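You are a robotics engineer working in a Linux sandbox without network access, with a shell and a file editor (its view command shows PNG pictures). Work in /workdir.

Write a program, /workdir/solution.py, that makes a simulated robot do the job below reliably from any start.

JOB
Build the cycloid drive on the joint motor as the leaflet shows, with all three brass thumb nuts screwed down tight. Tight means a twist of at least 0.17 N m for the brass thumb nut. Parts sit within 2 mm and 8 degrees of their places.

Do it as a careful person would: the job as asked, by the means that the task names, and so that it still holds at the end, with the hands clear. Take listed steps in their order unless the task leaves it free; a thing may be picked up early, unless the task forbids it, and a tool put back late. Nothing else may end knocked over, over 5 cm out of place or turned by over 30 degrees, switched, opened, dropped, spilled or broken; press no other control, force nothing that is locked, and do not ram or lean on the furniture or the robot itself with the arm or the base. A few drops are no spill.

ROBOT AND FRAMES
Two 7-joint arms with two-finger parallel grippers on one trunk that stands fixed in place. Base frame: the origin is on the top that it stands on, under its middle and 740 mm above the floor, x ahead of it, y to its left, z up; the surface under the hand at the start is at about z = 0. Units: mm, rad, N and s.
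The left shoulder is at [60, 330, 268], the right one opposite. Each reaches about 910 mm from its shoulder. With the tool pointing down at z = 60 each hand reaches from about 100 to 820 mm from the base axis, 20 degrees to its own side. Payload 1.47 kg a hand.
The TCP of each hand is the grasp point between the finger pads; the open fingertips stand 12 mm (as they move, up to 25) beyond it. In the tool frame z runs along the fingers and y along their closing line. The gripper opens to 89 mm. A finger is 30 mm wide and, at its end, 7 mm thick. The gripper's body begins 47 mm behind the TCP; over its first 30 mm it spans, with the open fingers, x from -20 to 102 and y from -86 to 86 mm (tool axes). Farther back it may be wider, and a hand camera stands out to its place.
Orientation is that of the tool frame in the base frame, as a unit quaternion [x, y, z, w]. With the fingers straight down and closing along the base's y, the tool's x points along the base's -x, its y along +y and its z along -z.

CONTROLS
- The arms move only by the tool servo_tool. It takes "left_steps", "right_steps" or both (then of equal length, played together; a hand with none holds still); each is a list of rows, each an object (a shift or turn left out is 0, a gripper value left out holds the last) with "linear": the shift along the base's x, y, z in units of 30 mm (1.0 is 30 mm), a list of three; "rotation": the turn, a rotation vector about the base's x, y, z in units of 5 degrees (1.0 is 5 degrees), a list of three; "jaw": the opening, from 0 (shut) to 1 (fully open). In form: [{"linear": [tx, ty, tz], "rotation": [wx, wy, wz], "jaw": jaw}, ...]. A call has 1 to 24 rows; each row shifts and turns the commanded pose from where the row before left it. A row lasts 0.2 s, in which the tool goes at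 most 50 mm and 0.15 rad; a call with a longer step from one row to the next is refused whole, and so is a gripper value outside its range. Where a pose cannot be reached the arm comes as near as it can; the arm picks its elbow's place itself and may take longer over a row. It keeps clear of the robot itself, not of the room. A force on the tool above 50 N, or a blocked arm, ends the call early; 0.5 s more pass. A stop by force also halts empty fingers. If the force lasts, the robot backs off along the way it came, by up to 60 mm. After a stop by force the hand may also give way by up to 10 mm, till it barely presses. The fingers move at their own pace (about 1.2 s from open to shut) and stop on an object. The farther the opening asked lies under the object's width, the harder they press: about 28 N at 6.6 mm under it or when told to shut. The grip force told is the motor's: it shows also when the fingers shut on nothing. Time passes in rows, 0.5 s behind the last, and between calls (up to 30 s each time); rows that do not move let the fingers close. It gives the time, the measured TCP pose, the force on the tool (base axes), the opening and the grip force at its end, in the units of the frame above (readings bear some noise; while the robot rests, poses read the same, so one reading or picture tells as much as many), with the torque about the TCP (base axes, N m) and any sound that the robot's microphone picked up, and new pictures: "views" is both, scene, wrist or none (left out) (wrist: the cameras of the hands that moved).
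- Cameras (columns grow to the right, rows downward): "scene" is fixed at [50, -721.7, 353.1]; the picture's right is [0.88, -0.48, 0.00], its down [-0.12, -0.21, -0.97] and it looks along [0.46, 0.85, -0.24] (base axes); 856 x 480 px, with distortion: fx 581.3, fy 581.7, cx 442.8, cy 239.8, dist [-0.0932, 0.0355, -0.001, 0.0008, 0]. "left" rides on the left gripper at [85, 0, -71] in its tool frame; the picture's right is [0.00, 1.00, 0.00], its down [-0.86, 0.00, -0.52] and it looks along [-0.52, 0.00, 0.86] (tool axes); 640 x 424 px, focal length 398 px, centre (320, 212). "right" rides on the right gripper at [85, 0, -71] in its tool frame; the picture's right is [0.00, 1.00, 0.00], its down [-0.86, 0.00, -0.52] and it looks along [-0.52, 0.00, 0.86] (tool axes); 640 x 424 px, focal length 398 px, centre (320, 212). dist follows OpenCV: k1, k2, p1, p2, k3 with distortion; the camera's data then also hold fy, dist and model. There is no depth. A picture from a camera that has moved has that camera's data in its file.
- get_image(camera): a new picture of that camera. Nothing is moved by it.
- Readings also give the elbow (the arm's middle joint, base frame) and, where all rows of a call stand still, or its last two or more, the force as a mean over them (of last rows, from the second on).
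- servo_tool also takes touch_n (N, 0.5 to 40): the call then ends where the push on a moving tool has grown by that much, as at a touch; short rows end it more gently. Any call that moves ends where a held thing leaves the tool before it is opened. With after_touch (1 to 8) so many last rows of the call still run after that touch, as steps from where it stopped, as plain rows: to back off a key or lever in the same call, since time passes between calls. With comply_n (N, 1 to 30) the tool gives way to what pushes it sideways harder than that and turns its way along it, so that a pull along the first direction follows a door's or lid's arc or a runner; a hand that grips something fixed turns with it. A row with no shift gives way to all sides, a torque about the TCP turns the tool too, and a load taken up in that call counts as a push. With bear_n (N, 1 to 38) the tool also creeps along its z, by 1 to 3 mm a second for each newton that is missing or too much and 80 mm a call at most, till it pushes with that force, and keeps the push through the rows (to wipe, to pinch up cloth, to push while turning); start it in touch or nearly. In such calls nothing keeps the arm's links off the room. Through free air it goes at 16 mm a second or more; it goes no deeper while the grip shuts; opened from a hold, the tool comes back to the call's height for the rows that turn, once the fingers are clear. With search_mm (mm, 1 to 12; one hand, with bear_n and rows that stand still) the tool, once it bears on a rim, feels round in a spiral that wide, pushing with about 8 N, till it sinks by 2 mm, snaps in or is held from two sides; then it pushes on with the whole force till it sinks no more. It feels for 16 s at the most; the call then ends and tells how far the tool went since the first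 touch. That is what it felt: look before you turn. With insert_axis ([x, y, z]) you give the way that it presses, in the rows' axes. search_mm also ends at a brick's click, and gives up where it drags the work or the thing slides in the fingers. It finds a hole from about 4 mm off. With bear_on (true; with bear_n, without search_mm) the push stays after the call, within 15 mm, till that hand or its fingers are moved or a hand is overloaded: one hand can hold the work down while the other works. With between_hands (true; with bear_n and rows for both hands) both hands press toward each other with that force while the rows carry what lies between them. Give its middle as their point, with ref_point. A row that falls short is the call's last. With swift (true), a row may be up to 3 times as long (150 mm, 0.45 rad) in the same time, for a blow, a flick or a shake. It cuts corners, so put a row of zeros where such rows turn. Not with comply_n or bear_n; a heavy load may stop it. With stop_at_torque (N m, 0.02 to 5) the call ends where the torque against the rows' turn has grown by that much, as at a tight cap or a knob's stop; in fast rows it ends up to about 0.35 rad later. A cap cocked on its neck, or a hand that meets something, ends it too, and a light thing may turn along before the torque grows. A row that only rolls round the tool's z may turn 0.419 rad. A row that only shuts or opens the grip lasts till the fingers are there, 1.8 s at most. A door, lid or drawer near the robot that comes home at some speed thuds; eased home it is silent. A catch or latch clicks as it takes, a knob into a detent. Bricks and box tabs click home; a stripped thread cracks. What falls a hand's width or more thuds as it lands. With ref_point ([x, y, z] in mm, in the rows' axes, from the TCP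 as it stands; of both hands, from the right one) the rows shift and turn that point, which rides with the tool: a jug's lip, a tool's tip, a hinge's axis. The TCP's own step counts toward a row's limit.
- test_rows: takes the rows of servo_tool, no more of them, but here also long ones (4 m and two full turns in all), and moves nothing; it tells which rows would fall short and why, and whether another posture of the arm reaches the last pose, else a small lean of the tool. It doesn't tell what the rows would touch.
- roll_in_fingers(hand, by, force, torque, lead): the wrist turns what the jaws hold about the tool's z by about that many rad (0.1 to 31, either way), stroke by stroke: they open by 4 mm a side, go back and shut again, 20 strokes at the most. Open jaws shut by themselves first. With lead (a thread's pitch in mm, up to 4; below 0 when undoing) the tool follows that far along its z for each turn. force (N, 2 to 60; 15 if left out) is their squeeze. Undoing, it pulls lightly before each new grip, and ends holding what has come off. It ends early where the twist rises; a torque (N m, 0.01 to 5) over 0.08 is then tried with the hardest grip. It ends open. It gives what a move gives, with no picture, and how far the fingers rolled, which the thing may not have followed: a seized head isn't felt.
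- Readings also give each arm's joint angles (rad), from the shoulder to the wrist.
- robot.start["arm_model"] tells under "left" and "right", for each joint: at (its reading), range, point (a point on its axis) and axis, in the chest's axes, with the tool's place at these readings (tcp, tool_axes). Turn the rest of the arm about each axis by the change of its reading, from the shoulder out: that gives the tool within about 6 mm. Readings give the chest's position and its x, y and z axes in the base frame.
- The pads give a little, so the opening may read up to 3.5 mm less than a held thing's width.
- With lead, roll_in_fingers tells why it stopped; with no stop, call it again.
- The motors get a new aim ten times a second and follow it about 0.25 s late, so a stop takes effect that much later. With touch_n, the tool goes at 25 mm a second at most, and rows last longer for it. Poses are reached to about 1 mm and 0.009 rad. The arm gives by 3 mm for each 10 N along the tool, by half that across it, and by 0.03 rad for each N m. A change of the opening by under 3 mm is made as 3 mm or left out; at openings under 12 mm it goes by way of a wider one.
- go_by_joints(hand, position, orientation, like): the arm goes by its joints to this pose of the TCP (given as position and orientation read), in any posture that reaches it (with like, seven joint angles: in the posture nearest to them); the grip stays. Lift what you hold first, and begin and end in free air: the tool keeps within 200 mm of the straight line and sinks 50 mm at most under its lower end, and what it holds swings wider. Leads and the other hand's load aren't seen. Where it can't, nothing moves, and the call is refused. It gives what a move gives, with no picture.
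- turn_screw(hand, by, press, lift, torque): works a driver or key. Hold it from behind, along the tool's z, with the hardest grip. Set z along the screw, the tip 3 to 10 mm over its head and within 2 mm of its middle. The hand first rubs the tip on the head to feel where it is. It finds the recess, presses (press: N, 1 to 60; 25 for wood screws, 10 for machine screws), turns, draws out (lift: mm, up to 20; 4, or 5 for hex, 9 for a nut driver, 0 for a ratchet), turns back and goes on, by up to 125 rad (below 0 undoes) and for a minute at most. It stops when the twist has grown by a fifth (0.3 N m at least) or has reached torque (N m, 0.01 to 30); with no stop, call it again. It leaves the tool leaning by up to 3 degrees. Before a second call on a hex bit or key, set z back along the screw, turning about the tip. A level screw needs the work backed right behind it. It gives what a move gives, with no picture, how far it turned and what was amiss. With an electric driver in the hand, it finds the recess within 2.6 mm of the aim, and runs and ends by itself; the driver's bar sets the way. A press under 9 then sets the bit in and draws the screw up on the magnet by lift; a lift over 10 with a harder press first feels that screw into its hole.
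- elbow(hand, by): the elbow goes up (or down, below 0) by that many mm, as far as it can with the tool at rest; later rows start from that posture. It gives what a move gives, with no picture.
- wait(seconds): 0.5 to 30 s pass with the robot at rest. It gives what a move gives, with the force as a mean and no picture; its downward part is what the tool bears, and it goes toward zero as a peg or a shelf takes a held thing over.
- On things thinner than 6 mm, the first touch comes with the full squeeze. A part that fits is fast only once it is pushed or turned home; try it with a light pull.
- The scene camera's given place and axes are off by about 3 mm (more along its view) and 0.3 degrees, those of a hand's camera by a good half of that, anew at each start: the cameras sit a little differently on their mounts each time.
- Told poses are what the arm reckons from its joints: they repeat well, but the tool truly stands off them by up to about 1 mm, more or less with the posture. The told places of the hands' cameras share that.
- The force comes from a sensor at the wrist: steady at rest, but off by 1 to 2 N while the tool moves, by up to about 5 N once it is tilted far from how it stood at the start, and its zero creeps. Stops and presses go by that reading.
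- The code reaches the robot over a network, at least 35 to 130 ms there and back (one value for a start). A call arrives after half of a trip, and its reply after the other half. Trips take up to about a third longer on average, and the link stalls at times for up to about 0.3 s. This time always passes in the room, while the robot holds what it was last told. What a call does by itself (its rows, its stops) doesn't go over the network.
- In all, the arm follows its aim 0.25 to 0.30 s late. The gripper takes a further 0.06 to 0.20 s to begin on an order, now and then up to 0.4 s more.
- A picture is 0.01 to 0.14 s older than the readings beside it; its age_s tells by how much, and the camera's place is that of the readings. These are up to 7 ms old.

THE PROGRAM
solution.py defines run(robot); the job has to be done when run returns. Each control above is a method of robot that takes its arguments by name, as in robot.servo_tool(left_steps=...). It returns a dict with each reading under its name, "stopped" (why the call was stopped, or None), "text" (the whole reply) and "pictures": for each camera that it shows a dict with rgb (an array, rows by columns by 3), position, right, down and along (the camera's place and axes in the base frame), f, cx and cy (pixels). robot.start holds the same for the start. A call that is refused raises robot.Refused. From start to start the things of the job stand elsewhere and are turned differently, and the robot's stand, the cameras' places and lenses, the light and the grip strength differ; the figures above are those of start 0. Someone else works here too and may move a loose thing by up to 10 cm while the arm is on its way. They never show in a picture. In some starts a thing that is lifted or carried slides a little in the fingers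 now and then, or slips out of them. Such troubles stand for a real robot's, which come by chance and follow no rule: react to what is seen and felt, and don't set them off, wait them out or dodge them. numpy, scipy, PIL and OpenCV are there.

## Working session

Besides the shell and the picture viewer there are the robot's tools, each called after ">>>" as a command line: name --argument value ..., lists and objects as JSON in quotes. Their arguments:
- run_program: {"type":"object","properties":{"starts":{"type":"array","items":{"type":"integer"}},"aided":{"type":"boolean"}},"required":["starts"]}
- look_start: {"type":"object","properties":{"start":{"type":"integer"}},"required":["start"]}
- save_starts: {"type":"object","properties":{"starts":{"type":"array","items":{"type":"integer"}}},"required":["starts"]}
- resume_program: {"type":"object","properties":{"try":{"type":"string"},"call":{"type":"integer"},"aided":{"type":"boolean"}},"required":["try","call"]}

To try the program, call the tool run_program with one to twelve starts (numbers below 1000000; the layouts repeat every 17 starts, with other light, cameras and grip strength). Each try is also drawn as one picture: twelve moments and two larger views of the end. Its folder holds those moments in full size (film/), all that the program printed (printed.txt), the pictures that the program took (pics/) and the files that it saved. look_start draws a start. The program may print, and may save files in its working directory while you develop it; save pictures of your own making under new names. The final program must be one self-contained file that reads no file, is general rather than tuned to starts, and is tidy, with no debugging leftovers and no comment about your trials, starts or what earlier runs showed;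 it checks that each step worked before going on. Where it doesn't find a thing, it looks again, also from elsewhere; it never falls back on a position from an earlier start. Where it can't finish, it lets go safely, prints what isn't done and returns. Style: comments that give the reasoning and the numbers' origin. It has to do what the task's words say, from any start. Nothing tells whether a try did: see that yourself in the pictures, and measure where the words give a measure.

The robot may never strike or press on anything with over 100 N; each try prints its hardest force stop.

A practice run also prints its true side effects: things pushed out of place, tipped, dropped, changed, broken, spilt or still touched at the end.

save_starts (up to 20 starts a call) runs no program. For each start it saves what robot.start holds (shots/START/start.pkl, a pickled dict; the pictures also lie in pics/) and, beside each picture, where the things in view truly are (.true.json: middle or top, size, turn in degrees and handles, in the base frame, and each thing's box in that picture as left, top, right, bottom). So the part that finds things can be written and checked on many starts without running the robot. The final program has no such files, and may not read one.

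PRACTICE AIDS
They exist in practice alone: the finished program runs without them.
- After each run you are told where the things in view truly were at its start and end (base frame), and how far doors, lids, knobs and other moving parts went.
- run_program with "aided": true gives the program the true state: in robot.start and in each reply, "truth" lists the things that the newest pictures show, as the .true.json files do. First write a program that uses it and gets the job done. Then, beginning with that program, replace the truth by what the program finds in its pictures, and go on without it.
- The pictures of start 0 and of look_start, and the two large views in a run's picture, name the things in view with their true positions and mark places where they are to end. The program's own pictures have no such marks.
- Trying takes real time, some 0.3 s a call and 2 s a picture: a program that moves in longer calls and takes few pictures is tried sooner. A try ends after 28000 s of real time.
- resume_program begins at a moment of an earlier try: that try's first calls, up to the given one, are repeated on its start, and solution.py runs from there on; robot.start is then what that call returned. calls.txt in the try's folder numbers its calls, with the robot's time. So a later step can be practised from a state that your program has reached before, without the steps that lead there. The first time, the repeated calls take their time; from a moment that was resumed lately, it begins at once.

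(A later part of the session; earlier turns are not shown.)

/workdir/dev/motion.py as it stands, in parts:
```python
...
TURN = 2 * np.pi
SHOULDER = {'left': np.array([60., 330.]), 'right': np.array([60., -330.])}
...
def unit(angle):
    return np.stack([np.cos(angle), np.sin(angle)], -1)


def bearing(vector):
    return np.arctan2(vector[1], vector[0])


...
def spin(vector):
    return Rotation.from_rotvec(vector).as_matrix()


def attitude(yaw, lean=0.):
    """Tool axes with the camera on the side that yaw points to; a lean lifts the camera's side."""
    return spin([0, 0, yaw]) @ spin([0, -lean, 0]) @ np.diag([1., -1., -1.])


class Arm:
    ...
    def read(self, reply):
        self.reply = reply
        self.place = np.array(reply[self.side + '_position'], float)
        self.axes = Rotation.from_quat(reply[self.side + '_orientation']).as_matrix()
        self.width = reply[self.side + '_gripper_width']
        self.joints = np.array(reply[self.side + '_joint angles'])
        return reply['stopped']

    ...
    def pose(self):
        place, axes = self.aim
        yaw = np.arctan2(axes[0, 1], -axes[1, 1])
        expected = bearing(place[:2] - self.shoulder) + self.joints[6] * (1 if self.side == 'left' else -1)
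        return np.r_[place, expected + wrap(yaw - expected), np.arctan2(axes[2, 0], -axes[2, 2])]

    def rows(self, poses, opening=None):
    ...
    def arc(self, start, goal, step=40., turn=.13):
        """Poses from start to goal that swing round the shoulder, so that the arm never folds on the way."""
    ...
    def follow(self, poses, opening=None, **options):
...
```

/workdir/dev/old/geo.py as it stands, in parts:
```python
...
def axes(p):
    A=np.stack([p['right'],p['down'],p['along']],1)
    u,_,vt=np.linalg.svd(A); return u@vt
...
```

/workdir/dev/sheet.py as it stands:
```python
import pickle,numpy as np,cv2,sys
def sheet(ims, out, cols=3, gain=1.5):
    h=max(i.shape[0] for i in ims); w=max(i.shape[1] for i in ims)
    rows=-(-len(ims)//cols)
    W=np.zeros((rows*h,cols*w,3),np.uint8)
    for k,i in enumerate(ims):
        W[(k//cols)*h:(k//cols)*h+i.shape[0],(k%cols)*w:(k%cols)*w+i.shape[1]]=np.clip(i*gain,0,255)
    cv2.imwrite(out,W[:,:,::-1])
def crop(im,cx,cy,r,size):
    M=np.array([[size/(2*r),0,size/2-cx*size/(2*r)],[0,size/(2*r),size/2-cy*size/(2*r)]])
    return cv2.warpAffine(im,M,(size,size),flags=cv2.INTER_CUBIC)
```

>>> run_program --starts '[4]'

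```text
start 4: the program ran to its end; ended at 76 s after 708 calls; force stops 0; side effects: none; picture: runs/009_start4/film.png
truly, at the start (base frame, mm): bronze roller middle [492.0, -87.0, 7.0], turned 83.0 degrees; bronze roller middle [459.0, 245.0, 7.0], turned -134.0 degrees; bronze roller middle [530.0, 175.0, 7.0], turned -61.0 degrees; bronze roller middle [524.0, 136.0, 7.0], turned -28.0 degrees; bronze roller middle [243.0, 232.0, 7.0], turned 103.0 degrees; bronze roller middle [222.0, 302.0, 7.0], turned 145.0 degrees; bronze roller middle [633.0, 230.0, 7.0], turned -46.0 degrees; bronze roller middle [290.0, 250.0, 7.0], turned -132.0 degrees; small bearing middle [522.0, 34.0, 7.0], turned -115.0 degrees; large bearing middle [194.0, -211.0, 5.0], turned -41.0 degrees; lobed disc middle [245.0, 146.0, 9.0], turned 72.0 degrees; output hub middle [238.0, -103.0, 25.0], turned -160.0 degrees; three-armed cover middle [401.0, -148.0, 9.0], turned -87.0 degrees; brass thumb nut middle [371.0, 343.0, 7.0], turned 103.0 degrees; brass thumb nut middle [449.0, 149.0, 7.0], turned 71.0 degrees; brass thumb nut middle [421.0, 260.0, 7.0], turned -174.0 degrees
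truly, at the end (base frame, mm): bronze roller middle [492.0, -87.0, 7.0], turned 83.0 degrees; bronze roller middle [459.0, 245.0, 7.0], turned -134.0 degrees; bronze roller middle [530.0, 175.0, 7.0], turned -61.0 degrees; bronze roller middle [524.0, 136.0, 7.0], turned -28.0 degrees; bronze roller middle [243.0, 232.0, 7.0], turned 103.0 degrees; bronze roller middle [222.0, 302.0, 7.0], turned 145.0 degrees; bronze roller middle [633.0, 230.0, 7.0], turned -46.0 degrees; bronze roller middle [290.0, 250.0, 7.0], turned -132.0 degrees; small bearing middle [522.0, 34.0, 7.0], turned -115.0 degrees; large bearing middle [194.0, -211.0, 5.0], turned -41.0 degrees; lobed disc middle [245.0, 146.0, 9.0], turned 72.0 degrees; output hub middle [238.0, -103.0, 25.0], turned -160.0 degrees; three-armed cover middle [401.0, -148.0, 9.0], turned -87.0 degrees; brass thumb nut middle [371.0, 343.0, 7.0], turned 103.0 degrees; brass thumb nut middle [449.0, 149.0, 7.0], turned 71.0 degrees; brass thumb nut middle [421.0, 260.0, 7.0], turned -174.0 degrees
(102, 256) l -60 0 BBBBBBBBBBB | (102, 256) l -60 -0.25 BBBBBBBBBBB | (102, 256) l -60 -0.45 BBBBBBBBBBB | (102, 256) l -60 0.4 BBBBBBBBBBB | 
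(102, 256) r 86 0 jjjjjjjjjjj | (102, 256) r 86 -0.25 jjjjjjjjjjj | (102, 256) r 86 -0.45 jjjjjjjjjjj | (102, 256) r 86 0.4 jjjjjjjjjjj | 
(86, -27) l -86 0 oBBoBBooooB | (86, -27) l -86 -0.25 BBBBBoooooB | (86, -27) l -86 -0.45 BBBBBoooooo | (86, -27) l -86 0.4 oooooBBBBBB | 
(86, -27) r 85 0 ooooBBoBBoB | (86, -27) r 85 -0.25 oooooBBBBBB | (86, -27) r 85 -0.45 oooooBBBBBB | (86, -27) r 85 0.4 BBBBBoooooo | 
(83, -140) l -87 0 ooojjjooooo | (83, -140) l -87 -0.25 ooojjjjoooo | (83, -140) l -87 -0.45 Boojjjjoooo | (83, -140) l -87 0.4 jooojjoojjj | 
(83, -140) r 83 0 jBooooooooo | (83, -140) r 83 -0.25 jBooooooojj | (83, -140) r 83 -0.45 BjooooBoojj | (83, -140) r 83 0.4 ooojjjjjooo | 
(123, -213) l -83 0 jjjjjjjjjjj | (123, -213) l -83 -0.25 jjjjjjjBooo | (123, -213) l -83 -0.45 jjjjjjjBooo | (123, -213) l -83 0.4 jjjjjBjjjjj | 
(123, -213) r 62 0 BjBjjjjjjjB | (123, -213) r 62 -0.25 BBBBoooBjBB | (123, -213) r 62 -0.45 BBBoooooBBB | (123, -213) r 62 0.4 ooBBBBBBBoo | 
(160, 367) l 20 0 BBBBBBBBBBB | (160, 367) l 20 -0.25 BBBBBBBBBBB | (160, 367) l 20 -0.45 BBBBBBBBBBB | (160, 367) l 20 0.4 BBBBBBBBBBB | 
(160, 367) r 82 0 jjjjjjjjjjj | (160, 367) r 82 -0.25 jjjjjjjjjjj | (160, 367) r 82 -0.45 jBBjjjjjjjj | (160, 367) r 82 0.4 jjjjjjjBjjj | 
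(128, 241) l -53 0 BBBBBBBBBBB | (128, 241) l -53 -0.25 BBBjjoBBBBB | (128, 241) l -53 -0.45 BBBooooBBBB | (128, 241) l -53 0.4 BBBBjBBBBjB | 
(128, 241) r 83 0 jjjjjjjjjjj | (128, 241) r 83 -0.25 jojjjjjjjjj | (128, 241) r 83 -0.45 ooojjjjjjjj | (128, 241) r 83 0.4 jjjjjjjjjjj | 
(125, 135) l -72 0 ooooooooooo | (125, 135) l -72 -0.25 joooooooooj | (125, 135) l -72 -0.45 jooooooooBB | (125, 135) l -72 0.4 oooojjjBooo | 
(125, 135) r 82 0 ooooooojooo | (125, 135) r 82 -0.25 oooooojjooo | (125, 135) r 82 -0.45 ooooojjjooo | (125, 135) r 82 0.4 jjooooooooo | 
(86, -200) l -87 0 jjjjjjjjjjj | (86, -200) l -87 -0.25 jjjjjjjjjjj | (86, -200) l -87 -0.45 jjjjjjjjjjj | (86, -200) l -87 0.4 jjjjjjjjjjj | 
(86, -200) r 79 0 BjBjjjjjjjB | (86, -200) r 79 -0.25 BBBBoooBjBB | (86, -200) r 79 -0.45 BBBoooooBBB | (86, -200) r 79 0.4 ooBBBBBBBoo |
```

```bash
cd /workdir/dev && python3 - <<'E'
import pickle,collections,re
T=pickle.load(open('../runs/009_start4/T.pkl','rb'))
for k in [((102,256),'right',0,0.0),((102,256),'right',-.45,-2.62),((102,256),'left',-.45,0.0),((160,367),'left',-.45,0.0),((160,367),'right',-.25,-2.62),((123,-213),'left',0,0.0),((128,241),'left',-.25,-.52),((83,-140),'left',0,-.52)]:
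    print(k,T[k][:520].replace('\n',' | '))
E
```

```text
((102, 256), 'right', 0, 0.0) right hand would fall short: row 9, 10 (row 9: the arm would meet the other arm; short by 54.0 mm and 0.087 rad; no clear posture reaches the last pose from here)
((102, 256), 'right', -0.45, -2.62) right hand would fall short: row 9, 10 (row 9: the arm would meet the other arm; short by 21.0 mm and 0.017 rad; no clear posture reaches the last pose from here)
((102, 256), 'left', -0.45, 0.0) left hand would fall short: row 5, 6 (row 5: the arm would meet the robot's body; short by 6.0 mm and 0.017 rad; no clear posture reaches the last pose from here)
((160, 367), 'left', -0.45, 0.0) left hand would fall short: row 4 (row 4: the arm would meet the robot's body; short by 80.0 mm and 0.0 rad; another posture of the arm reaches the last pose)
((160, 367), 'right', -0.25, -2.62) right hand would fall short: row 10, 11 (row 10: the arm would meet the other arm; short by 32.0 mm and 0.035 rad; no clear posture reaches the last pose from here)
((123, -213), 'left', 0, 0.0) left hand would fall short: row 8, 9 (row 8: the arm would meet the other arm; short by 20.0 mm and 0.035 rad; no clear posture reaches the last pose from here; it does with the tool turned by [-0.209, 0.157, 0.0] rad about the base axes)
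((128, 241), 'left', -0.25, -0.52) left hand would fall short: row 6 (row 6: joint 4 at its end (1 is at the shoulder); short by 10.0 mm and 0.0 rad; another posture of the arm reaches the last pose)
((83, -140), 'left', 0, -0.52) left hand would fall short: row 7, 8 (row 7: the arm would meet the other arm; short by 56.0 mm and 0.157 rad; another posture of the arm reaches the last pose)
```

```bash
cd /workdir/dev && cat > exp_reach.py <<'E'

import pickle
np.set_printoptions(suppress=True, precision=2, linewidth=170)
def run(robot):
    A={s:Arm(robot,s) for s in SHOULDER}
    def go(a,*pose): a.follow(a.arc(a.pose(),np.array(pose,float)),opening=30)
    L,R=A['left'],A['right']
    go(R,400,-420,300,0,0); go(L,400,420,300,0,0)
    out={}
    for a,xys in ((L,[(102,256),(160,367),(128,241),(150,233),(187,318),(222,302),(140,330)]),(R,[(86,-200),(147,-242),(187,-345),(80,-250)])):
        for xy in xys:
            az=bearing(np.array(xy)-a.shoulder); print(xy,round(np.hypot(*(xy-a.shoulder))),end=': ')
            for lean in (0,-.3,-.45,-.6,-.7):
                s=''
                for rel in np.radians(np.arange(-60,61,20)):
                    Rm=attitude(az+rel,lean); off=Rm@[11,0,25] if lean else Rm@[0,0,25]
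                    g=np.r_[np.r_[xy,4]-off,az+rel,lean]; top=g-np.r_[Rm[:,2]*60,0,0]
                    out_=np.r_[a.shoulder+260*unit(az),150,az+rel,lean]
                    way=a.arc(a.pose(),out_,step=120,turn=.5)+a.arc(out_,top,step=60)+[g]
                    t=robot.test_rows(**{a.side+'_steps':a.rows(way)})['text']
                    out[xy,lean,round(rel,2)]=t
                    s+='o' if 'every row' in t else 'B' if 'body' in t else 'A' if 'other arm' in t else 'j'
                print(lean,s,end=' | ')
            print()
    pickle.dump(out,open('T.pkl','wb'))
E
cat motion.py exp_reach.py > ../solution.py
```

```text
(no output)
```

>>> run_program --starts '[4]' --aided true

```text
start 4: the program ran to its end; ended at 47 s after 389 calls; force stops 0; side effects: none; picture: runs/010_start4/film.png
truly, at the start (base frame, mm): bronze roller middle [492.0, -87.0, 7.0], turned 83.0 degrees; bronze roller middle [459.0, 245.0, 7.0], turned -134.0 degrees; bronze roller middle [530.0, 175.0, 7.0], turned -61.0 degrees; bronze roller middle [524.0, 136.0, 7.0], turned -28.0 degrees; bronze roller middle [243.0, 232.0, 7.0], turned 103.0 degrees; bronze roller middle [222.0, 302.0, 7.0], turned 145.0 degrees; bronze roller middle [633.0, 230.0, 7.0], turned -46.0 degrees; bronze roller middle [290.0, 250.0, 7.0], turned -132.0 degrees; small bearing middle [522.0, 34.0, 7.0], turned -115.0 degrees; large bearing middle [194.0, -211.0, 5.0], turned -41.0 degrees; lobed disc middle [245.0, 146.0, 9.0], turned 72.0 degrees; output hub middle [238.0, -103.0, 25.0], turned -160.0 degrees; three-armed cover middle [401.0, -148.0, 9.0], turned -87.0 degrees; brass thumb nut middle [371.0, 343.0, 7.0], turned 103.0 degrees; brass thumb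 nut middle [449.0, 149.0, 7.0], turned 71.0 degrees; brass thumb nut middle [421.0, 260.0, 7.0], turned -174.0 degrees
truly, at the end (base frame, mm): bronze roller middle [492.0, -87.0, 7.0], turned 83.0 degrees; bronze roller middle [459.0, 245.0, 7.0], turned -134.0 degrees; bronze roller middle [530.0, 175.0, 7.0], turned -61.0 degrees; bronze roller middle [524.0, 136.0, 7.0], turned -28.0 degrees; bronze roller middle [243.0, 232.0, 7.0], turned 103.0 degrees; bronze roller middle [222.0, 302.0, 7.0], turned 145.0 degrees; bronze roller middle [633.0, 230.0, 7.0], turned -46.0 degrees; bronze roller middle [290.0, 250.0, 7.0], turned -132.0 degrees; small bearing middle [522.0, 34.0, 7.0], turned -115.0 degrees; large bearing middle [194.0, -211.0, 5.0], turned -41.0 degrees; lobed disc middle [245.0, 146.0, 9.0], turned 72.0 degrees; output hub middle [238.0, -103.0, 25.0], turned -160.0 degrees; three-armed cover middle [401.0, -148.0, 9.0], turned -87.0 degrees; brass thumb nut middle [371.0, 343.0, 7.0], turned 103.0 degrees; brass thumb nut middle [449.0, 149.0, 7.0], turned 71.0 degrees; brass thumb nut middle [421.0, 260.0, 7.0], turned -174.0 degrees
(102, 256) 85: 0 jjjjjjj | -0.3 BBBBBBB | -0.45 BBBBBBB | -0.6 BBBBBBB | -0.7 BBoBBBB | 
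(160, 367) 107: 0 jjjjjjj | -0.3 BBBoBBB | -0.45 BBoooBB | -0.6 BoooooB | -0.7 Boooooo | 
(128, 241) 112: 0 jjjjjjj | -0.3 jooooBB | -0.45 ooooooB | -0.6 ooooooo | -0.7 ooooooo | 
(150, 233) 132: 0 jjjjjjj | -0.3 ooooooo | -0.45 ooooooo | -0.6 ooooooo | -0.7 ooooooo | 
(187, 318) 128: 0 jjjjjjj | -0.3 ooooooB | -0.45 ooooooo | -0.6 ooooooo | -0.7 ooooooo | 
(222, 302) 164: 0 jjjjjjj | -0.3 ooooooo | -0.45 ooooooo | -0.6 ooooooo | -0.7 ooooooo | 
(140, 330) 80: 0 jjjjjjj | -0.3 BBBBBBB | -0.45 BBBBBBB | -0.6 BBBBBBB | -0.7 BBBBBBB | 
(86, -200) 133: 0 jjjjjjj | -0.3 ooooooo | -0.45 ooooooB | -0.6 oooooBB | -0.7 oooooBB | 
(147, -242) 124: 0 jjjjjjj | -0.3 BoooooB | -0.45 ooooooo | -0.6 ooooooo | -0.7 ooooooo | 
(187, -345) 128: 0 jjjjjjj | -0.3 ooooooB | -0.45 ooooooo | -0.6 ooooooo | -0.7 ooooooo | 
(80, -250) 82: 0 jjjjjjj | -0.3 BBBBBBB | -0.45 BBBBBBB | -0.6 BBBBBBB | -0.7 BBBooBB |
```

```bash
cd /workdir/dev && cat > vision.py <<'E'


# ---------------------------------------------------------------- pictures

# Boxes (x0, x1, y0, y1, z0, z1) in the tool frame. Those of a finger count y from its pad.
FINGER = [(-15, 15, 0, 7, 5, 25), (-15, 15, 0, 12.5, -18, 5), (-16, 16, 0, 30, -38, -18), (-18, 18, 0, 50, -75, -38)]
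BODY = [(-25, 32, -54, 54, -150, -43), (-56, -25, -35, 35, -118, -78), (30, 103, -24, 24, -85, -59),
        (103, 116, -24, 24, -97, -70), (-42, 42, -42, 42, -290, -150)]


def finger_boxes(opening):
    return [(x0, x1, *sorted([side * (opening / 2 + y0), side * (opening / 2 + y1)]), z0, z1)
            for side in (-1, 1) for x0, x1, y0, y1, z0, z1 in FINGER]


def lattice(*axes):
    return np.stack(np.meshgrid(*axes, indexing='ij'), -1)


class View:
    """A picture of a hand camera, scaled so that the grey table reads 1 in all three colours."""

    def __init__(self, picture, place, axes, opening, mount):
        rgb = picture['rgb'].astype(np.float32)
        plain = (np.ptp(rgb, axis=2) < .25 * rgb.max(2)) & (rgb.min(2) > 30)
        self.image = cv2.GaussianBlur(rgb / np.median(rgb[plain][::7], 0), (0, 0), .6)
        self.focal, self.centre = picture['f'], np.array([picture['cx'], picture['cy']]) - .5
        u, _, vt = np.linalg.svd(np.stack([picture[key] for key in ('right', 'down', 'along')], 1))
        self.told = np.array(picture['position'], float), u @ vt
        self.hand = place.copy(), axes.copy()
        self.remount(mount)
        self.free = np.zeros(rgb.shape[:2], np.uint8)
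        self.free[3:-3, 3:-3] = 1
        for box in finger_boxes(opening)[:3] + finger_boxes(opening)[4:7]:
            self.block(place + lattice(box[:2], box[2:4], box[4:]).reshape(-1, 3) @ axes.T)

    def remount(self, mount):
        """mount: how far the camera is off its told place, in its own axes (mm, mrad)."""
        self.eye = self.told[0] + self.told[1] @ mount[:3]
        self.axes = self.told[1] @ spin(mount[3:] / 1000)

    def project(self, points):
        seen = (points - self.eye) @ self.axes
        return (seen[..., :2] / np.maximum(seen[..., 2:], 1.) * self.focal + self.centre).astype(np.float32)

    def block(self, corners, mask=None):
        hull = cv2.convexHull(np.clip(self.project(corners), -9000, 9000).round().astype(np.int32))
        cv2.fillConvexPoly(self.free if mask is None else mask, hull, 0)


def sample(image, pixels, mode=cv2.INTER_LINEAR):
    return cv2.remap(image, pixels, None, mode)
E
cat > dv.py <<'E'
import pickle,glob,sys,time
from sheet import *
exec(open('motion.py').read()); exec(open('vision.py').read())
np.set_printoptions(suppress=True, precision=2, linewidth=170)
def load(path):
    P=pickle.load(open(path,'rb')); T=None
    if isinstance(P,tuple): P,T=P
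    return {k:View(p,p['tcp'],p['R'],p['w'],np.zeros(6)) for k,p in P.items()},T
E
python3 - <<'E'
exec(open('dv.py').read())
V,T=load('../runs/008_start0/P.pkl')
lf=[t for t in T if 'leaf' in t['name']][0]; print(lf)
a=np.radians(lf['yaw']+90); n=np.r_[unit(a),0]; t=np.r_[unit(a+np.pi/2),0]; c=np.r_[lf['centre'][:2],0]-96.5*n
ims=[]
for k in ('L3','R2','R3'):
    g=lattice(np.arange(200,-20,-.5),np.arange(230,-230,-.5))
    X=c+g[...,:1]*(n*np.cos(1.1)+[0,0,np.sin(1.1)])+g[...,1:]*t
    im=sample(V[k].image*(.5+.5*V[k].free[...,None]).astype('f4'),V[k].project(X))*150
    for s in range(0,200,20): cv2.line(im,(0,(200-s)*2),(12,(200-s)*2),(255,0,0))
    for s in range(-220,221,20): cv2.line(im,((230-s)*2,428),((230-s)*2,440),(255,0,0))
    ims.append(im)
sheet(ims[:2],'../pics/s.png',1,1)
E
```

```text
{'name': 'cycloid drive leaflet', 'centre': [657.0, -69.0, 133.0], 'size': [420.0, 193.0, 265.0], 'yaw': -88.0, 'tilt': 0, 'foot_top_z': [0.0, 265.0]}
```

View /workdir/pics/s.png

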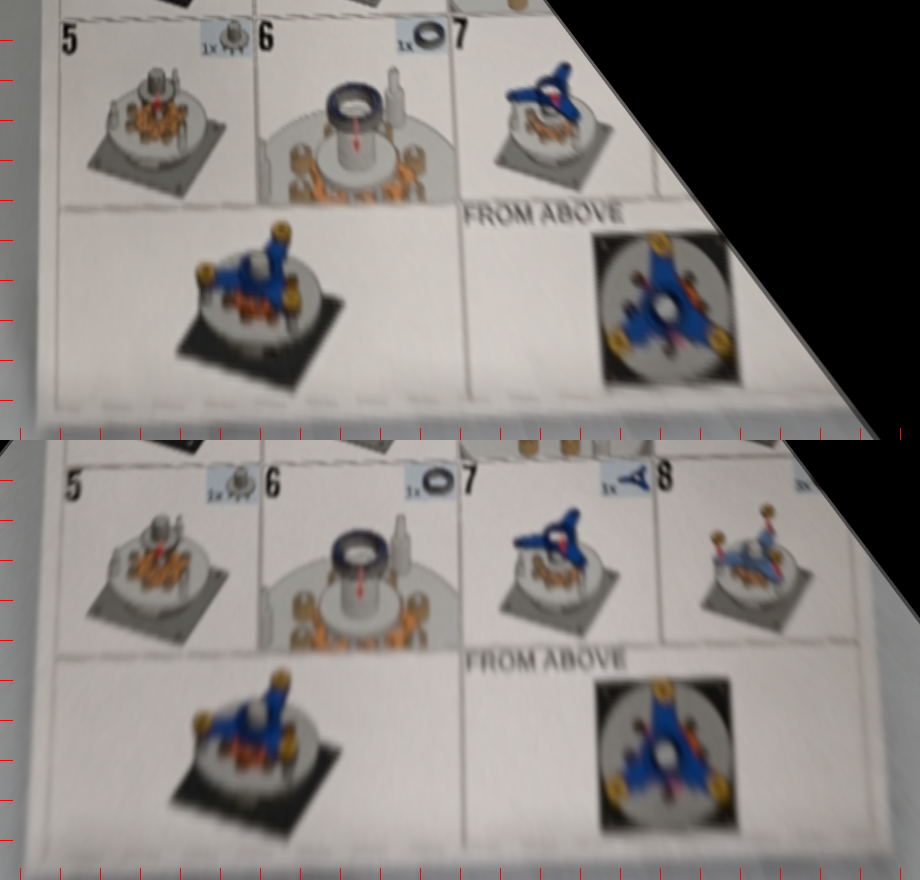

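```bash
cd /workdir/dev && python3 - <<'E'
s=open('vision.py').read()
i=s.index('    def block(')
s=s[:i]+'''    def block(self, corners, mask=None):
        """Clears from the mask what lies behind the convex body with these corners."""
        corners = corners[(corners - self.eye) @ self.axes[:, 2] > 15]
        if len(corners) > 2:
            hull = cv2.convexHull(self.project(corners).round().astype(np.int32))
            cv2.fillConvexPoly(self.free if mask is None else mask, hull, 0)

    def ground(self, pixels, z):
        rays = np.c_[(pixels - self.centre) / self.focal, np.ones(len(pixels))] @ self.axes.T
        return self.eye + rays * (z - self.eye[2]) / np.minimum(rays[:, 2:], -.05)

    def warmth(self):
        """About 0.5 on bronze, brass and orange, 0 on grey, -0.5 on blue, whatever the shade."""
        return (self.image[..., 0] - self.image[..., 2]) / (self.image.sum(2) + .25)


def sample(image, pixels):
    flat = pixels.reshape(-1, 2)
    rows = np.resize(flat, (len(flat) // 1024 + 1, 1024, 2))
    values = cv2.remap(image, rows, None, cv2.INTER_LINEAR)
    return values.reshape(-1, *image.shape[2:])[:len(flat)].reshape(*pixels.shape[:-1], *image.shape[2:])


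def placed(points, pose):
    """Points of a thing that stands at pose (x, y, z, yaw), in the base frame."""
    return points @ spin([0, 0, pose[3]]).T + pose[:3]


def drum(x, y, radius, bottom, top):
    """Points round an upright cylinder."""
    angle, z = lattice(np.arange(16) * TURN / 16, np.linspace(bottom, top, 8)).reshape(-1, 2).T
    return np.c_[[x, y] + radius * unit(angle), z]
'''
open('vision.py','w').write(s)
E
cat > survey.py <<'E'


# ---------------------------------------------------------------- finding things on the table

# Upright cylinders (x, y, radius, bottom, top): arm feet, columns and shoulders, the trunk with its bracket.
ROBOT = [(*at, *size) for at in SHOULDER.values() for size in ((64, 0, 12), (50, 0, 200), (75, 200, 340))] \
    + [(0, 0, 47, 0, 60), (0, 0, 40, 60, 400), (45, 0, 30, 75, 115)]
CELL = 2.
TABLE = lattice(np.arange(20, 760, CELL), np.arange(-540, 640, CELL))
LEAFLET_SLOPE = np.tan(np.radians(64))


def flatten(view, layer, z):
    """The layer as seen from above on the level z, on the cells of TABLE."""
    return sample(layer.astype(np.float32), view.project(np.dstack([TABLE, np.full(TABLE.shape[:2], z)])))


def annulus(inner, outer, order=0):
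    steps = np.arange(-int(outer / CELL) - 1, int(outer / CELL) + 2) * CELL
    offset = steps[:, None] + 1j * steps
    weight = np.clip(np.minimum(abs(offset) - inner, outer - abs(offset)) / CELL + .5, 0, 1)
    return weight / weight.sum() * np.exp(1j * order * np.angle(offset))


def ring_mean(flat, inner, outer):
    return cv2.filter2D(flat, -1, annulus(inner, outer).real)


def roundness(view, radius, z):
    """Near 1 where a circle of edges, light or dark, runs round a cell."""
    along_x, along_y = np.gradient(flatten(view, np.log(view.image.mean(2) + .1), z))
    doubled = (along_x + 1j * along_y) ** 2 / (along_x ** 2 + along_y ** 2 + .03 ** 2)
    kernel = annulus(radius - 1, radius + 1, 2)
    return cv2.filter2D(doubled.real, -1, kernel.real) + cv2.filter2D(doubled.imag, -1, kernel.imag)


def best_cell(scores, masks):
    """The cell with the best mean over the views that show it; lone views count less."""
    slack = np.ones((3, 3), np.uint8)  # the views agree to about one cell
    total = sum(cv2.dilate(score, slack) * mask for score, mask in zip(scores, masks))
    mean = cv2.GaussianBlur(total / (sum(masks) + .5), (0, 0), 1)
    return TABLE.reshape(-1, 2)[mean.argmax()], mean.max()


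def find_motor(views):
    """The motor shows as a round deck over a black plate."""
    scores = [roundness(view, 72, 45) + ring_mean(flatten(view, view.image.mean(2) < .35, 4), 70, 90) for view in views]
    return best_cell(scores, [ring_mean(flatten(view, view.free, 45), 0, 72) ** 2 for view in views])


def find_leaflet(views, motor):
    """Pose of the middle of the leaflet's front edge, by the two dark pictures in its lowest row."""
    marks = np.array([(100, 30, 1), (100, 50, 1), (-75, 45, .5), (-120, 45, .5), (-97, 22, .5), (-97, 65, .5),
                      (175, 45, -1), (20, 45, -1), (-25, 45, -1), (-170, 45, -1)])  # across, height, inked or blank
    points = np.c_[marks[:, 1] / LEAFLET_SLOPE, marks[:, :2]]
    yaws = np.radians(np.arange(-12, 13, 2))
    places = lattice(np.arange(120, 360, 4), np.arange(-240, 240, 4), [0]).reshape(-1, 1, 1, 3) + [*motor[:2], 0]
    points = places + np.array([placed(points, [0, 0, 0, yaw]) for yaw in yaws])
    ink = seen = 0
    for view in views:
        layer = cv2.GaussianBlur(np.clip((.8 - view.image.min(2)) / .5, 0, 1), (0, 0), 5)
        both = sample(np.dstack([layer * view.free, view.free]).astype(np.float32), view.project(points))
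        ink, seen = ink + both[..., 0], seen + both[..., 1]
    score = ((ink + .25) / (seen + 1)) @ marks[:, 2] / 4
    i, j = np.unravel_index(score.argmax(), score.shape)
    return np.r_[places[i, 0, 0], yaws[j]], score.max()


def leaflet_points(pose):
    """The leaflet is an A3 sheet, 420 mm wide, that leans back over its own foot to a height of 265 mm."""
    across, z, back = lattice(np.linspace(-214, 214, 15), np.linspace(0, 265, 12), [0, 1]).reshape(-1, 3).T
    return placed(np.c_[np.where(back, 195 - z * 60 / 265, z / LEAFLET_SLOPE - 3), across, z], pose)


def open_table(view, motor, leaflet):
    """Mask of the pixels that show the table with nothing fixed in front of it."""
    mask = view.free.copy()
    plate = placed(lattice([-76, 76], [-76, 76], [0, 4]).reshape(-1, 3), motor)
    for body in [plate, drum(*motor[:2], 74, 0, 46), drum(*motor[:2], 72, 46, 98), leaflet_points(leaflet)] \
            + [drum(*cylinder) for cylinder in ROBOT]:
        view.block(body, mask)
    return mask


def coloured_blobs(view, mask):
    """(kind, x, y, yaw) of each whole warm or blue patch, told apart by its size in mm2."""
    warmth, rim = view.warmth(), cv2.erode(mask, np.ones((3, 3), np.uint8)) == 0
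    for warm, patches in ((True, warmth > .2), (False, warmth < -.25)):
        patches = cv2.morphologyEx(patches.astype(np.uint8), cv2.MORPH_CLOSE, np.ones((3, 3), np.uint8)) * mask
        for outline in cv2.findContours(patches, cv2.RETR_EXTERNAL, cv2.CHAIN_APPROX_NONE)[0]:
            if len(outline) < 12 or rim[outline[:, 0, 1], outline[:, 0, 0]].mean() > .15:
                continue
            filled = cv2.drawContours(np.zeros_like(mask), [cv2.convexHull(outline) if warm else outline], 0, 1, -1)
            points = view.ground(np.argwhere(filled)[:, ::-1], 6)
            depth = (points - view.eye) @ view.axes[:, 2]
            middle = np.average(points, 0, depth ** 3)
            area = (depth ** 3 / np.linalg.norm(points - view.eye, axis=1)).sum() / view.focal ** 2
            spokes = ((points[:, :2] - middle[:2]) @ [1, 1j]) ** 3
            for kind, least, most in ((('roller', 110, 350), ('nut', 350, 800), ('disc', 1800, 5000)) if warm
                                      else (('cover', 2500, 8000),)):
                if least < area <= most:
                    yield kind, *middle[:2], np.angle(spokes @ depth ** 3) / 3, area


def seal(view, colour, radius, z):
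    """How much more of this colour the ring of a bearing's seal has than the steel inside and outside it."""
    plain = cv2.dilate((abs(view.warmth()) > .3).astype(np.uint8), np.ones((3, 3))) == 0
    flat = flatten(view, view.image @ np.float32(colour) / (view.image.sum(2) + .5), z)
    return ring_mean(flat, radius - 1, radius + 1) - np.maximum(ring_mean(flat, 0, radius - 3), ring_mean(flat, radius + 3, radius + 6))
E
cat >> dv.py <<'E'
exec(open('survey.py').read())
E
cat > t_survey.py <<'E'
exec(open('dv.py').read())
for path in sys.argv[1:]:
    V,T=load(path); V=[v for k,v in V.items() if k[0] in 'LR' and len(k)==2]; t0=time.time()
    m,s=find_motor(V); motor=np.r_[m,0,0]; lf,s2=find_leaflet(V,motor)
    tl=[t for t in T if 'leaf' in t['name']][0]; a=np.radians(tl['yaw']+90)
    print(path[8:20],'motor',m,round(s,2),'leaf err',lf[:2]-(tl['centre'][:2]-96.5*unit(a)),round(np.degrees(lf[3]-a)),round(s2,2),time.time()-t0)
    M=[open_table(v,motor,lf) for v in V]
    B=[b for v,m in zip(V,M) for b in coloured_blobs(v,m)]
    def near(xy):
        def c(t): return np.array(t['centre'][:2])-(17.7*unit(np.radians(t['yaw']+90)) if 'cover' in t['name'] else 0)
        t=min(T,key=lambda t:np.hypot(*(c(t)-xy))); return t,np.hypot(*(c(t)-xy))
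    G={}
    for b in B:
        t,d=near(b[1:3]); G.setdefault((t['name'][-6:],*map(int,t['centre'][:2])) if d<10 else 'false',[]).append((b[0][0],int(b[4]),round(d,1)) if d<10 else (b[0],*np.round(b[1:])))
    for k,g in G.items(): print('  ',k,str(g).replace('np.float64','').replace(' ',''))
    for name,f,z,r in (('small',lambda v:seal(v,(1,-1,0),8.8,14),14,11),('large',lambda v:seal(v,(-1,0,1),15.2,10),10,18),('hub',lambda v:roundness(v,27,21)+roundness(v,12,50),35,27)):
        S=[f(v) for v in V]; W=[(ring_mean(flatten(v,m,z),0,r)>.9).astype('f4') for v,m in zip(V,M)]
        xy,s=best_cell(S,W); t,d=near(xy)
        far=(np.hypot(*(TABLE-xy).transpose(2,0,1))>25).astype('f4'); xy2,s2=best_cell(S,[w*far for w in W])
        print('  ',name,t['name'],round(d,1),round(s,3),'2nd',xy2,near(xy2)[0]['name'],round(near(xy2)[1]),round(s2,3))
    print(time.time()-t0)
E
python3 t_survey.py ../runs/008_start*/P.pkl
```

```text
008_start0/P motor [332.  30.] 0.6 leaf err [-108.56    2.37] -14 0.53 1.1968340873718262
   ('roller', 360, 454) [('r',198,(4.0)),('r',189,(4.6))]
   ('roller', 392, 136) [('r',188,(3.0)),('r',193,(2.9)),('r',162,(3.8)),('r',175,(4.0))]
   ('roller', 397, 255) [('r',174,(3.1)),('r',161,(3.3)),('r',183,(3.9)),('r',172,(2.6)),('r',174,(4.6))]
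   ('roller', 425, 188) [('r',170,(3.5)),('r',174,(4.1)),('r',166,(3.0)),('r',169,(4.5))]
   ('roller', 553, 264) [('r',143,(2.8)),('r',172,(2.2)),('r',181,(4.1))]
   ('roller', 102, 256) [('r',146,(4.1)),('r',184,(5.7))]
   ('roller', 221, 187) [('r',182,(4.1)),('r',180,(4.7)),('r',191,(4.8))]
   ('mb nut', 262, 131) [('n',456,(3.8)),('n',456,(4.6))]
   ('roller', 363, 354) [('r',176,(4.5)),('r',212,(4.7)),('r',215,(3.2))]
   ('mb nut', 198, -113) [('n',448,(3.9)),('n',437,(4.5)),('n',430,(3.7))]
   ('d disc', 332, -166) [('d',3023,(1.1)),('d',3541,(2.7)),('d',3534,(2.6))]
   ('mb nut', 421, 373) [('n',471,(3.8))]
   false [('roller',(-72.0),(-96.0),(-0.0),(290.0)),('roller',(-73.0),(72.0),(0.0),(140.0)),('disc',(273.0),(-541.0),(1.0),(2502.0)),('roller',(682.0),(-260.0),(-1.0),(246.0))]
   small output hub 280.7 0.034 2nd [ 234. -514.] output hub 301 0.028
   large cycloid drive leaflet 131.0 0.02 2nd [ 642. -224.] cycloid drive leaflet 156 0.017
   hub output hub 4.1 1.019 2nd [ 340. -156.] lobed disc 13 0.566
2.578500986099243Traceback (most recent call last):
  File "/workdir/dev/t_survey.py", line 5, in <module>
    tl=[t for t in T if 'leaf' in t['name']][0]; a=np.radians(tl['yaw']+90)
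       ~~~~~~~~~~~~~~~~~~~~~~~~~~~~~~~~~~~~~^^^
IndexError: list index out of range
```

```bash
cd /workdir/dev && python3 - <<'E'
s=open('survey.py').read()
i=s.index('def find_leaflet'); j=s.index('def leaflet_points')
s=s[:i]+'''def find_leaflet(views, motor):
    """Pose of the middle of the leaflet's front edge, by its two lower rows: pictures with blank paper between."""
    marks = np.array([(100, 30, 1), (100, 50, 1), (-75, 45, .5), (-120, 45, .5), (-97, 22, .5), (-97, 65, .5),
                      (175, 45, -1), (20, 45, -1), (-25, 45, -1), (-170, 45, -1)]
                     + [(across, 115, 1) for across in (-150, -50, 50, 150)]
                     + [(across, 125, -1) for across in (-195, -100, -8, 107)])  # across, height, inked or blank
    points = np.c_[marks[:, 1] / LEAFLET_SLOPE, marks[:, :2]]
    yaws = np.radians(np.arange(-12, 13, 2))
    places = lattice(np.arange(160, 320, 4), np.arange(-200, 200, 4), [0]).reshape(-1, 1, 1, 3) + [*motor[:2], 0]
    points = places + np.array([placed(points, [0, 0, 0, yaw]) for yaw in yaws])
    ink = seen = 0
    for view in views:
        mask = view.free.copy()
        view.block(drum(*motor[:2], 110, 0, 50), mask)
        darkest = view.image.min(2)
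        paper = cv2.morphologyEx(darkest, cv2.MORPH_CLOSE, np.ones((91, 91)))
        layer = cv2.GaussianBlur(np.clip(2 * (1 - darkest / (paper + .01)), 0, 1), (0, 0), 4)
        both = sample(np.dstack([layer * mask, mask]).astype(np.float32), view.project(points))
        ink, seen = ink + both[..., 0], seen + both[..., 1]
    score = ((ink + .1) / (seen + .3)) @ marks[:, 2] / 8
    i, j = np.unravel_index(score.argmax(), score.shape)
    return np.r_[places[i, 0, 0], yaws[j]], score.max()


'''+s[j:]
s=s.replace("""    plain = cv2.dilate((abs(view.warmth()) > .3).astype(np.uint8), np.ones((3, 3))) == 0
""","")
open('survey.py','w').write(s)
s=open('t_survey.py').read()
s=s.replace("tl=[t for t in T if 'leaf' in t['name']][0]","tl=([t for t in T if 'leaf' in t['name']]+[dict(centre=[0,0],yaw=-90)])[0]")
open('t_survey.py','w').write(s)
E
python3 t_survey.py ../runs/008_start*/P.pkl | grep -v "('"
```

```text
008_start0/P motor [332.  30.] 0.6 leaf err [3.44 2.37] 0 0.71 1.2864015102386475
   small output hub 280.7 0.034 2nd [ 234. -514.] output hub 301 0.028
   large large bearing 2.0 0.097 2nd [ 460. -178.] three-armed cover 10 0.028
   hub output hub 4.1 1.019 2nd [494.  18.] large bearing 6 0.663
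2.6910815238952637
008_start4/P motor [336.  32.] 0.6 leaf err [676.5 -40. ] -2 0.69 1.2078895568847656
   small small bearing 2.8 0.08 2nd [ 278. -484.] large bearing 286 0.05
   large large bearing 2.2 0.029 2nd [ 416. -166.] three-armed cover 37 0.028
   hub output hub 2.2 0.947 2nd [ 396. -138.] three-armed cover 17 0.672
2.5876874923706055
```

```bash
cd /workdir/dev && cat > shapes.py <<'E'


# ---------------------------------------------------------------- shapes, and fitting them to pictures

# How the inner side of an edge differs from the outer: weights of red, green and blue, and whether the sign is known.
WARM, BLUE, RED = (1, 0, -1, 1), (-1, 0, 1, 1), (1, -1, 0, 1)
DARK, LIGHT, STEEL = (-.33, -.33, -.33, 1), (.33, .33, .33, 1), (.33, .33, .33, 0)

PINS = 40 * unit(np.arange(8) * TURN / 8)
POSTS = 63 * unit(np.arange(3) * TURN / 3)
HUB_PINS = 21 * unit(np.arange(7) * TURN / 7)
ECCENTRIC = 3.


def edges(points, outward, look, along=None):
    """One row for each point of an edge: its place, the way out of the body, the edge's direction and its look."""
    outward = np.c_[outward, np.zeros(len(points))]
    along = np.cross([0, 0, 1], outward) if along is None else np.broadcast_to(along, points.shape)
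    return np.c_[points, outward, along, np.tile(look, (len(points), 1))]


def outline(curve, bottom, top, look, eye):
    """Silhouette of an upright body on an anticlockwise curve: its lower edge in front, its upper edge behind."""
    step = np.roll(curve, -1, 0) - np.roll(curve, 1, 0)
    outward = step[:, ::-1] * [1, -1] / np.linalg.norm(step, axis=1)[:, None]
    return edges(np.c_[curve, np.where(((eye[:2] - curve) * outward).sum(1) > 0, bottom, top)], outward, look)


def circle(radius, centre=(0, 0)):
    return centre + radius * unit(np.linspace(0, TURN, int(12 + 2.5 * radius), endpoint=False))


def ring(radius, z, look, eye, centre=(0, 0)):
    return outline(circle(radius, centre), z, z, look, eye)


def flanks(centre, radius, bottom, top, look, eye):
    """The two upright edges of a cylinder's silhouette."""
    to_eye = eye[:2] - centre
    distance = np.hypot(*to_eye)
    count = int((top - bottom) / 2.5 + 2) if distance > radius + .15 * (eye[2] - top) else 0
    outward = unit(bearing(to_eye) + np.repeat([-1, 1], count) * np.arccos(min(radius / distance, 1)))
    return edges(np.c_[centre + radius * outward, np.tile(np.linspace(bottom, top, count), 2)], outward, look, [0, 0, 1])


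def unhidden(rows, eye, cylinders):
    """Those edge points that none of the upright cylinders (x, y, radius, bottom, top) hides."""
    rows, (x, y, radius, bottom, top) = np.concatenate(rows), np.array(cylinders, float).T
    start = rows[:, None, :3] + .8 * rows[:, None, 3:6] + [0, 0, .1]
    ray, offset = eye - start, np.c_[x, y] - start[..., :2]
    enter, leave = np.maximum((bottom - start[..., 2]) / ray[..., 2], 0), (top - start[..., 2]) / ray[..., 2]
    nearest = np.clip((offset * ray[..., :2]).sum(2) / (ray[..., :2] ** 2).sum(2), enter, leave)
    miss = np.linalg.norm(offset - nearest[..., None] * ray[..., :2], axis=2)
    return rows[~((leave > enter) & (miss < radius)).any(1)]


def motor_shape(eye):
    side = np.c_[np.full(28, 75.), np.linspace(-71, 71, 28)]
    plate = np.concatenate([side @ spin([0, 0, k * TURN / 4])[:2, :2].T for k in range(4)])
    deck = outline(circle(72), 38, 45.3, LIGHT, eye)
    behind = deck[:, :3] + (deck[:, :3] - eye) * (4 - deck[:, 2:3]) / (deck[:, 2:3] - eye[2])
    rows = [outline(plate, 0, 4, DARK, eye), deck[abs(behind[:, :2]).max(1) < 72]]
    rows += [flanks(pin, 3, 48, 59, STEEL, eye) for pin in PINS] + [flanks(post, 6, 48, 67, STEEL, eye) for post in POSTS]
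    return unhidden(rows, eye, [(0, 0, 72, 38, 45.3), (0, 0, 9, 46, 77)] + [(*pin, 3, 46, 63) for pin in PINS]
                    + [(*post, 6, 46, 71) for post in POSTS] + [(*post, 3, 71, 89) for post in POSTS])


def cam_shape(eye):
    return unhidden([outline(circle(6.4), 46, 60, STEEL, eye), flanks((0, 0), 6.4, 48, 58, STEEL, eye)], eye, [(0, 0, 5, 46, 60)])


def roller_shape(eye):
    return np.r_[outline(circle(6.9), .3, 13.7, WARM, eye), flanks((0, 0), 6.9, 2, 12, WARM, eye)]


def nut_shape(eye):
    return np.r_[outline(circle(11.6), .3, 12.7, WARM, eye), flanks((0, 0), 11.6, 2, 11, WARM, eye)]


def seal_shape(inner, outer, z, look, eye):
    return np.r_[ring(outer, z, look, eye), outline(circle(inner)[::-1], z, z, look, eye)]


def small_bearing_shape(eye):
    return np.r_[seal_shape(8, 9.6, 14, RED, eye), outline(circle(10.9), .3, 13.7, STEEL, eye)]


def large_bearing_shape(eye):
    return np.r_[seal_shape(14.2, 16.3, 10, BLUE, eye), outline(circle(18.4), .3, 9.7, STEEL, eye)]


def lobes():
    """The cycloid that runs round eight rollers of radius 7 on the pin circle, with a lobe along x."""
    angle = np.linspace(0, TURN, 140, endpoint=False)
    path = 40 * unit(angle) + ECCENTRIC * unit(8 * angle)
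    normal = 40 * unit(angle) + 8 * ECCENTRIC * unit(8 * angle)
    return path - 7.4 * normal / np.linalg.norm(normal, axis=1)[:, None]


def disc_shape(eye):
    return unhidden([outline(lobes(), 0, 8, WARM, eye), ring(14.8, 18, STEEL, eye)], eye, [(0, 0, 14.8, 8, 18)])


def hub_shape(eye):
    rows = [ring(27, 21, STEEL, eye), ring(12, 50, STEEL, eye), flanks((0, 0), 12, 24, 47, STEEL, eye)]
    for pin in HUB_PINS:
        tip = outline(circle(2.5, pin), 0, 16, STEEL, eye)
        rows += [flanks(pin, 2.5, 1, 15, STEEL, eye), tip[tip[:, 2] == 0]]
    return unhidden(rows, eye, [(0, 0, 27, 16, 21), (0, 0, 12, 21, 50)])


def cover_shape(eye):
    along = np.linspace(28, 61, 14)
    edge = np.c_[along, COVER_ARM[0] + (63 - along) * COVER_ARM[1]]
    arm = np.r_[edge * [1, -1], [63, 0] + COVER_ARM[0] * unit(np.linspace(-1.4, 1.4, 13)), edge[::-1]]
    rows = [outline(arm @ spin([0, 0, k * TURN / 3])[:2, :2].T, 0, 6, BLUE, eye)[1:-1] for k in range(3)]
    return unhidden(rows + [ring(24.3, 18, STEEL, eye)], eye, [(0, 0, 24.3, 0, 18)])


COVER_ARM = (10, .17)


def sighted(view, shape, pose):
    """The shape's edge points that the view shows: place on the thing, pixel, outward normal in the picture, look."""
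    rows = shape((view.eye - pose[:3]) @ spin([0, 0, pose[3]]))
    pixels, out, ahead = (view.project(placed(rows[:, :3] + shift, pose)) for shift in (0, .2 * rows[:, 3:6], .2 * rows[:, 6:9]))
    normals = (ahead - pixels)[:, ::-1] * np.float32([1, -1])
    normals *= np.sign((normals * (out - pixels)).sum(1))[:, None] / (np.linalg.norm(normals, axis=1)[:, None] + 1e-9)
    shown = (sample(view.free, pixels + 3 * normals) > 0) & (sample(view.free, pixels - 3 * normals) > 0)
    return rows[shown, :3], pixels[shown], normals[shown], rows[shown, 9:]


def contrast(view, pixels, normals, looks, gap=1.):
    """How well the step across each pixel fits its look. The last axis but one of pixels runs over the edge points."""
    step = ((sample(view.image, pixels - gap * normals) - sample(view.image, pixels + gap * normals)) * looks[:, :3]).sum(-1)
    return np.where(looks[:, 3] > 0, step, abs(step))


def nearest_edges(view, pixels, normals, looks, reach):
    """Distance along the normals to the best edge within reach (px), and its strength; 0 where there is none."""
    offsets = np.arange(-reach - .5, reach + .6, .5, dtype=np.float32)
    steps = contrast(view, pixels + offsets[:, None, None] * normals, normals, looks)
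    best = steps.argmax(0)
    middle = np.clip(best, 1, len(offsets) - 2)
    before, peak, after = (steps[middle + k, np.arange(len(best))] for k in (-1, 0, 1))
    shift = offsets[middle] + .25 * np.clip((before - after) / np.minimum(before - 2 * peak + after, -1e-6), -1, 1)
    return shift, np.where(best == middle, peak, 0)


FAINT = .02  # the least step that counts as an edge: a few times the grain of a blurred picture


def search(view, shape, pose, reach, yaws=(0,), step=1.):
    """The pose within reach (mm) sideways and among these turns at which the shape's edges show best."""
    side = np.arange(-reach, reach + step / 2, step)
    shifts, found = lattice(side, side, [0]).reshape(-1, 1, 3), []
    gap = max(1.5, .7 * step * view.focal / np.linalg.norm(view.eye - pose[:3]))
    for yaw in yaws:
        turned = pose + [0, 0, 0, yaw]
        points, _, normals, looks = sighted(view, shape, turned)
        steps = contrast(view, view.project(placed(points, turned) + shifts), normals, looks, gap)
        scores = np.tanh(steps / (5 * FAINT)).sum(1) / (len(points) + 10)
        found.append((scores.max(), *(turned + [*shifts[scores.argmax(), 0], 0])))
    return np.array(max(found)[1:])


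def settle(views, shape, values, spread, arrange, reaches):
    """Robust least squares on the edges. arrange(values) sets the views up and gives the pose; spread is the prior."""
    first, values = values, values.copy()
    for reach in reaches:
        pose = arrange(values)
        sights = [sighted(view, shape, pose) for view in views]
        shift, strength = np.concatenate([nearest_edges(view, *sight[1:], reach) for view, sight in zip(views, sights)], 1)
        slopes = []
        for nudge in np.diag(np.minimum(spread, .05)):
            pose = arrange(values + nudge)
            slopes.append(np.concatenate([((view.project(placed(points, pose)) - pixels) * normals).sum(1)
                                          for view, (points, pixels, normals, _) in zip(views, sights)]) / nudge.sum())
        slopes = np.array(slopes)
        weight = np.clip(strength / FAINT - 1, 0, 2) / (1 + (shift / (.3 * reach)) ** 2)
        values += np.linalg.solve((slopes * weight) @ slopes.T + np.diag(spread ** -2.),
                                  (slopes * weight) @ shift + (first - values) / spread ** 2)
    arrange(values)
    return values, ((strength > 2 * FAINT) & (abs(shift) < 1.2)).sum() / (len(shift) + 5)


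def fit(views, shape, pose, spread=(3, 3, .01, .05), reaches=(4, 4, 3, 3, 2, 2, 2)):
    """The pose at which the shape lies on its edges, and the share of the edges that bear it out."""
    return settle(views, shape, pose, np.array(spread, float), lambda values: values, reaches)
E
cat >> dv.py <<'E'
exec(open('shapes.py').read())
def overlay(v,shape,pose,size=400,r=None,gain=150):
    pts,px,n,looks=sighted(v,shape,pose); sh,st=nearest_edges(v,px,n,looks,2)
    c=(px.min(0)+px.max(0))/2; r=r or np.ptp(px,axis=0).max()*.62+4
    im=np.ascontiguousarray(np.clip(crop(v.image*(.75+.25*v.free[...,None]).astype('f4'),c[0],c[1],r,size)*gain,0,255).astype(np.uint8))
    for p,s,w in zip(px,sh,st):
        q=(p-c)*size/(2*r)+size/2; cv2.circle(im,tuple(int(x) for x in np.round(q)),1,(0,255,0) if w>2*FAINT and abs(s)<1.2 else (255,0,255),-1)
    return im
E
python3 - <<'E'
import pickle
for r in ('003','004','005','006','007'):
    P=pickle.load(open(f'../runs/{r}_start0/P.pkl','rb')); print(r,' '.join(P))
E
grep -n "^\(left\|right\) go" ../runs/003_start0/printed.txt | cut -c1-50 | head -8
```

```text
003 disc0 disc1 cover0 cover1 sb0 sb1 hub0 hub1 hub2 nut0 nut1 lb0 lb1 motor0 motor1 motor2 motor3 motor4 motor5 motor6 motor7 motor8 roller0 roller1
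004 grip89 grip45 grip20 gripside trunk0 trunk1 trunk2 r_hover r_down r_grip r_held r_over r_in r_after
005 ro0_over ro0_in ro0_after ro1_over ro1_in ro1_after ro2_over ro2_in ro2_after ro3_over ro3_in ro3_after ro4_over ro4_in ro4_after ro5_over ro5_in ro5_after ro6_over ro6_in ro6_after sb_held sb_over sb_in sb_after disc_held disc_over disc_in disc_after hub_held hub_side hub_under
006 hub_hover hub_held hub_over hub_in hub_after lb_hover lb_held lb_over lb_in lb_after cov_hover cov_held cov_over cov_in cov_after nut_hover nut_held nut_over nut_on nut_0 nut_after
007 cov_hover cov_held cov_over cov_in cov_after nut_hover nut_held nut_over nut_on nut_0 nut_1 nut_2 nut_after
1:right go [ 420 -100  200] err [-0.4 -0.4  0.6] r
56:right go [ 368.2 -166.    40.3] err [-0.59 -0.2
57:right go [ 335.8 -166.    57.1] err [ 0.57 -0.2
58:right go [ 336.4 -166.2  117.2] err [-0.3  0.8 
59:right go [ 507.2 -170.    70.3] err [-0.09 -0.8
60:right go [ 453.5 -170.    78.1] err [ 0.32  0.1
61:right go [ 453.8 -169.9  137.8] err [-0.6 -0.1 
62:right go [ 302.2 -175.    40.3] err [ 0.21  0.1
```

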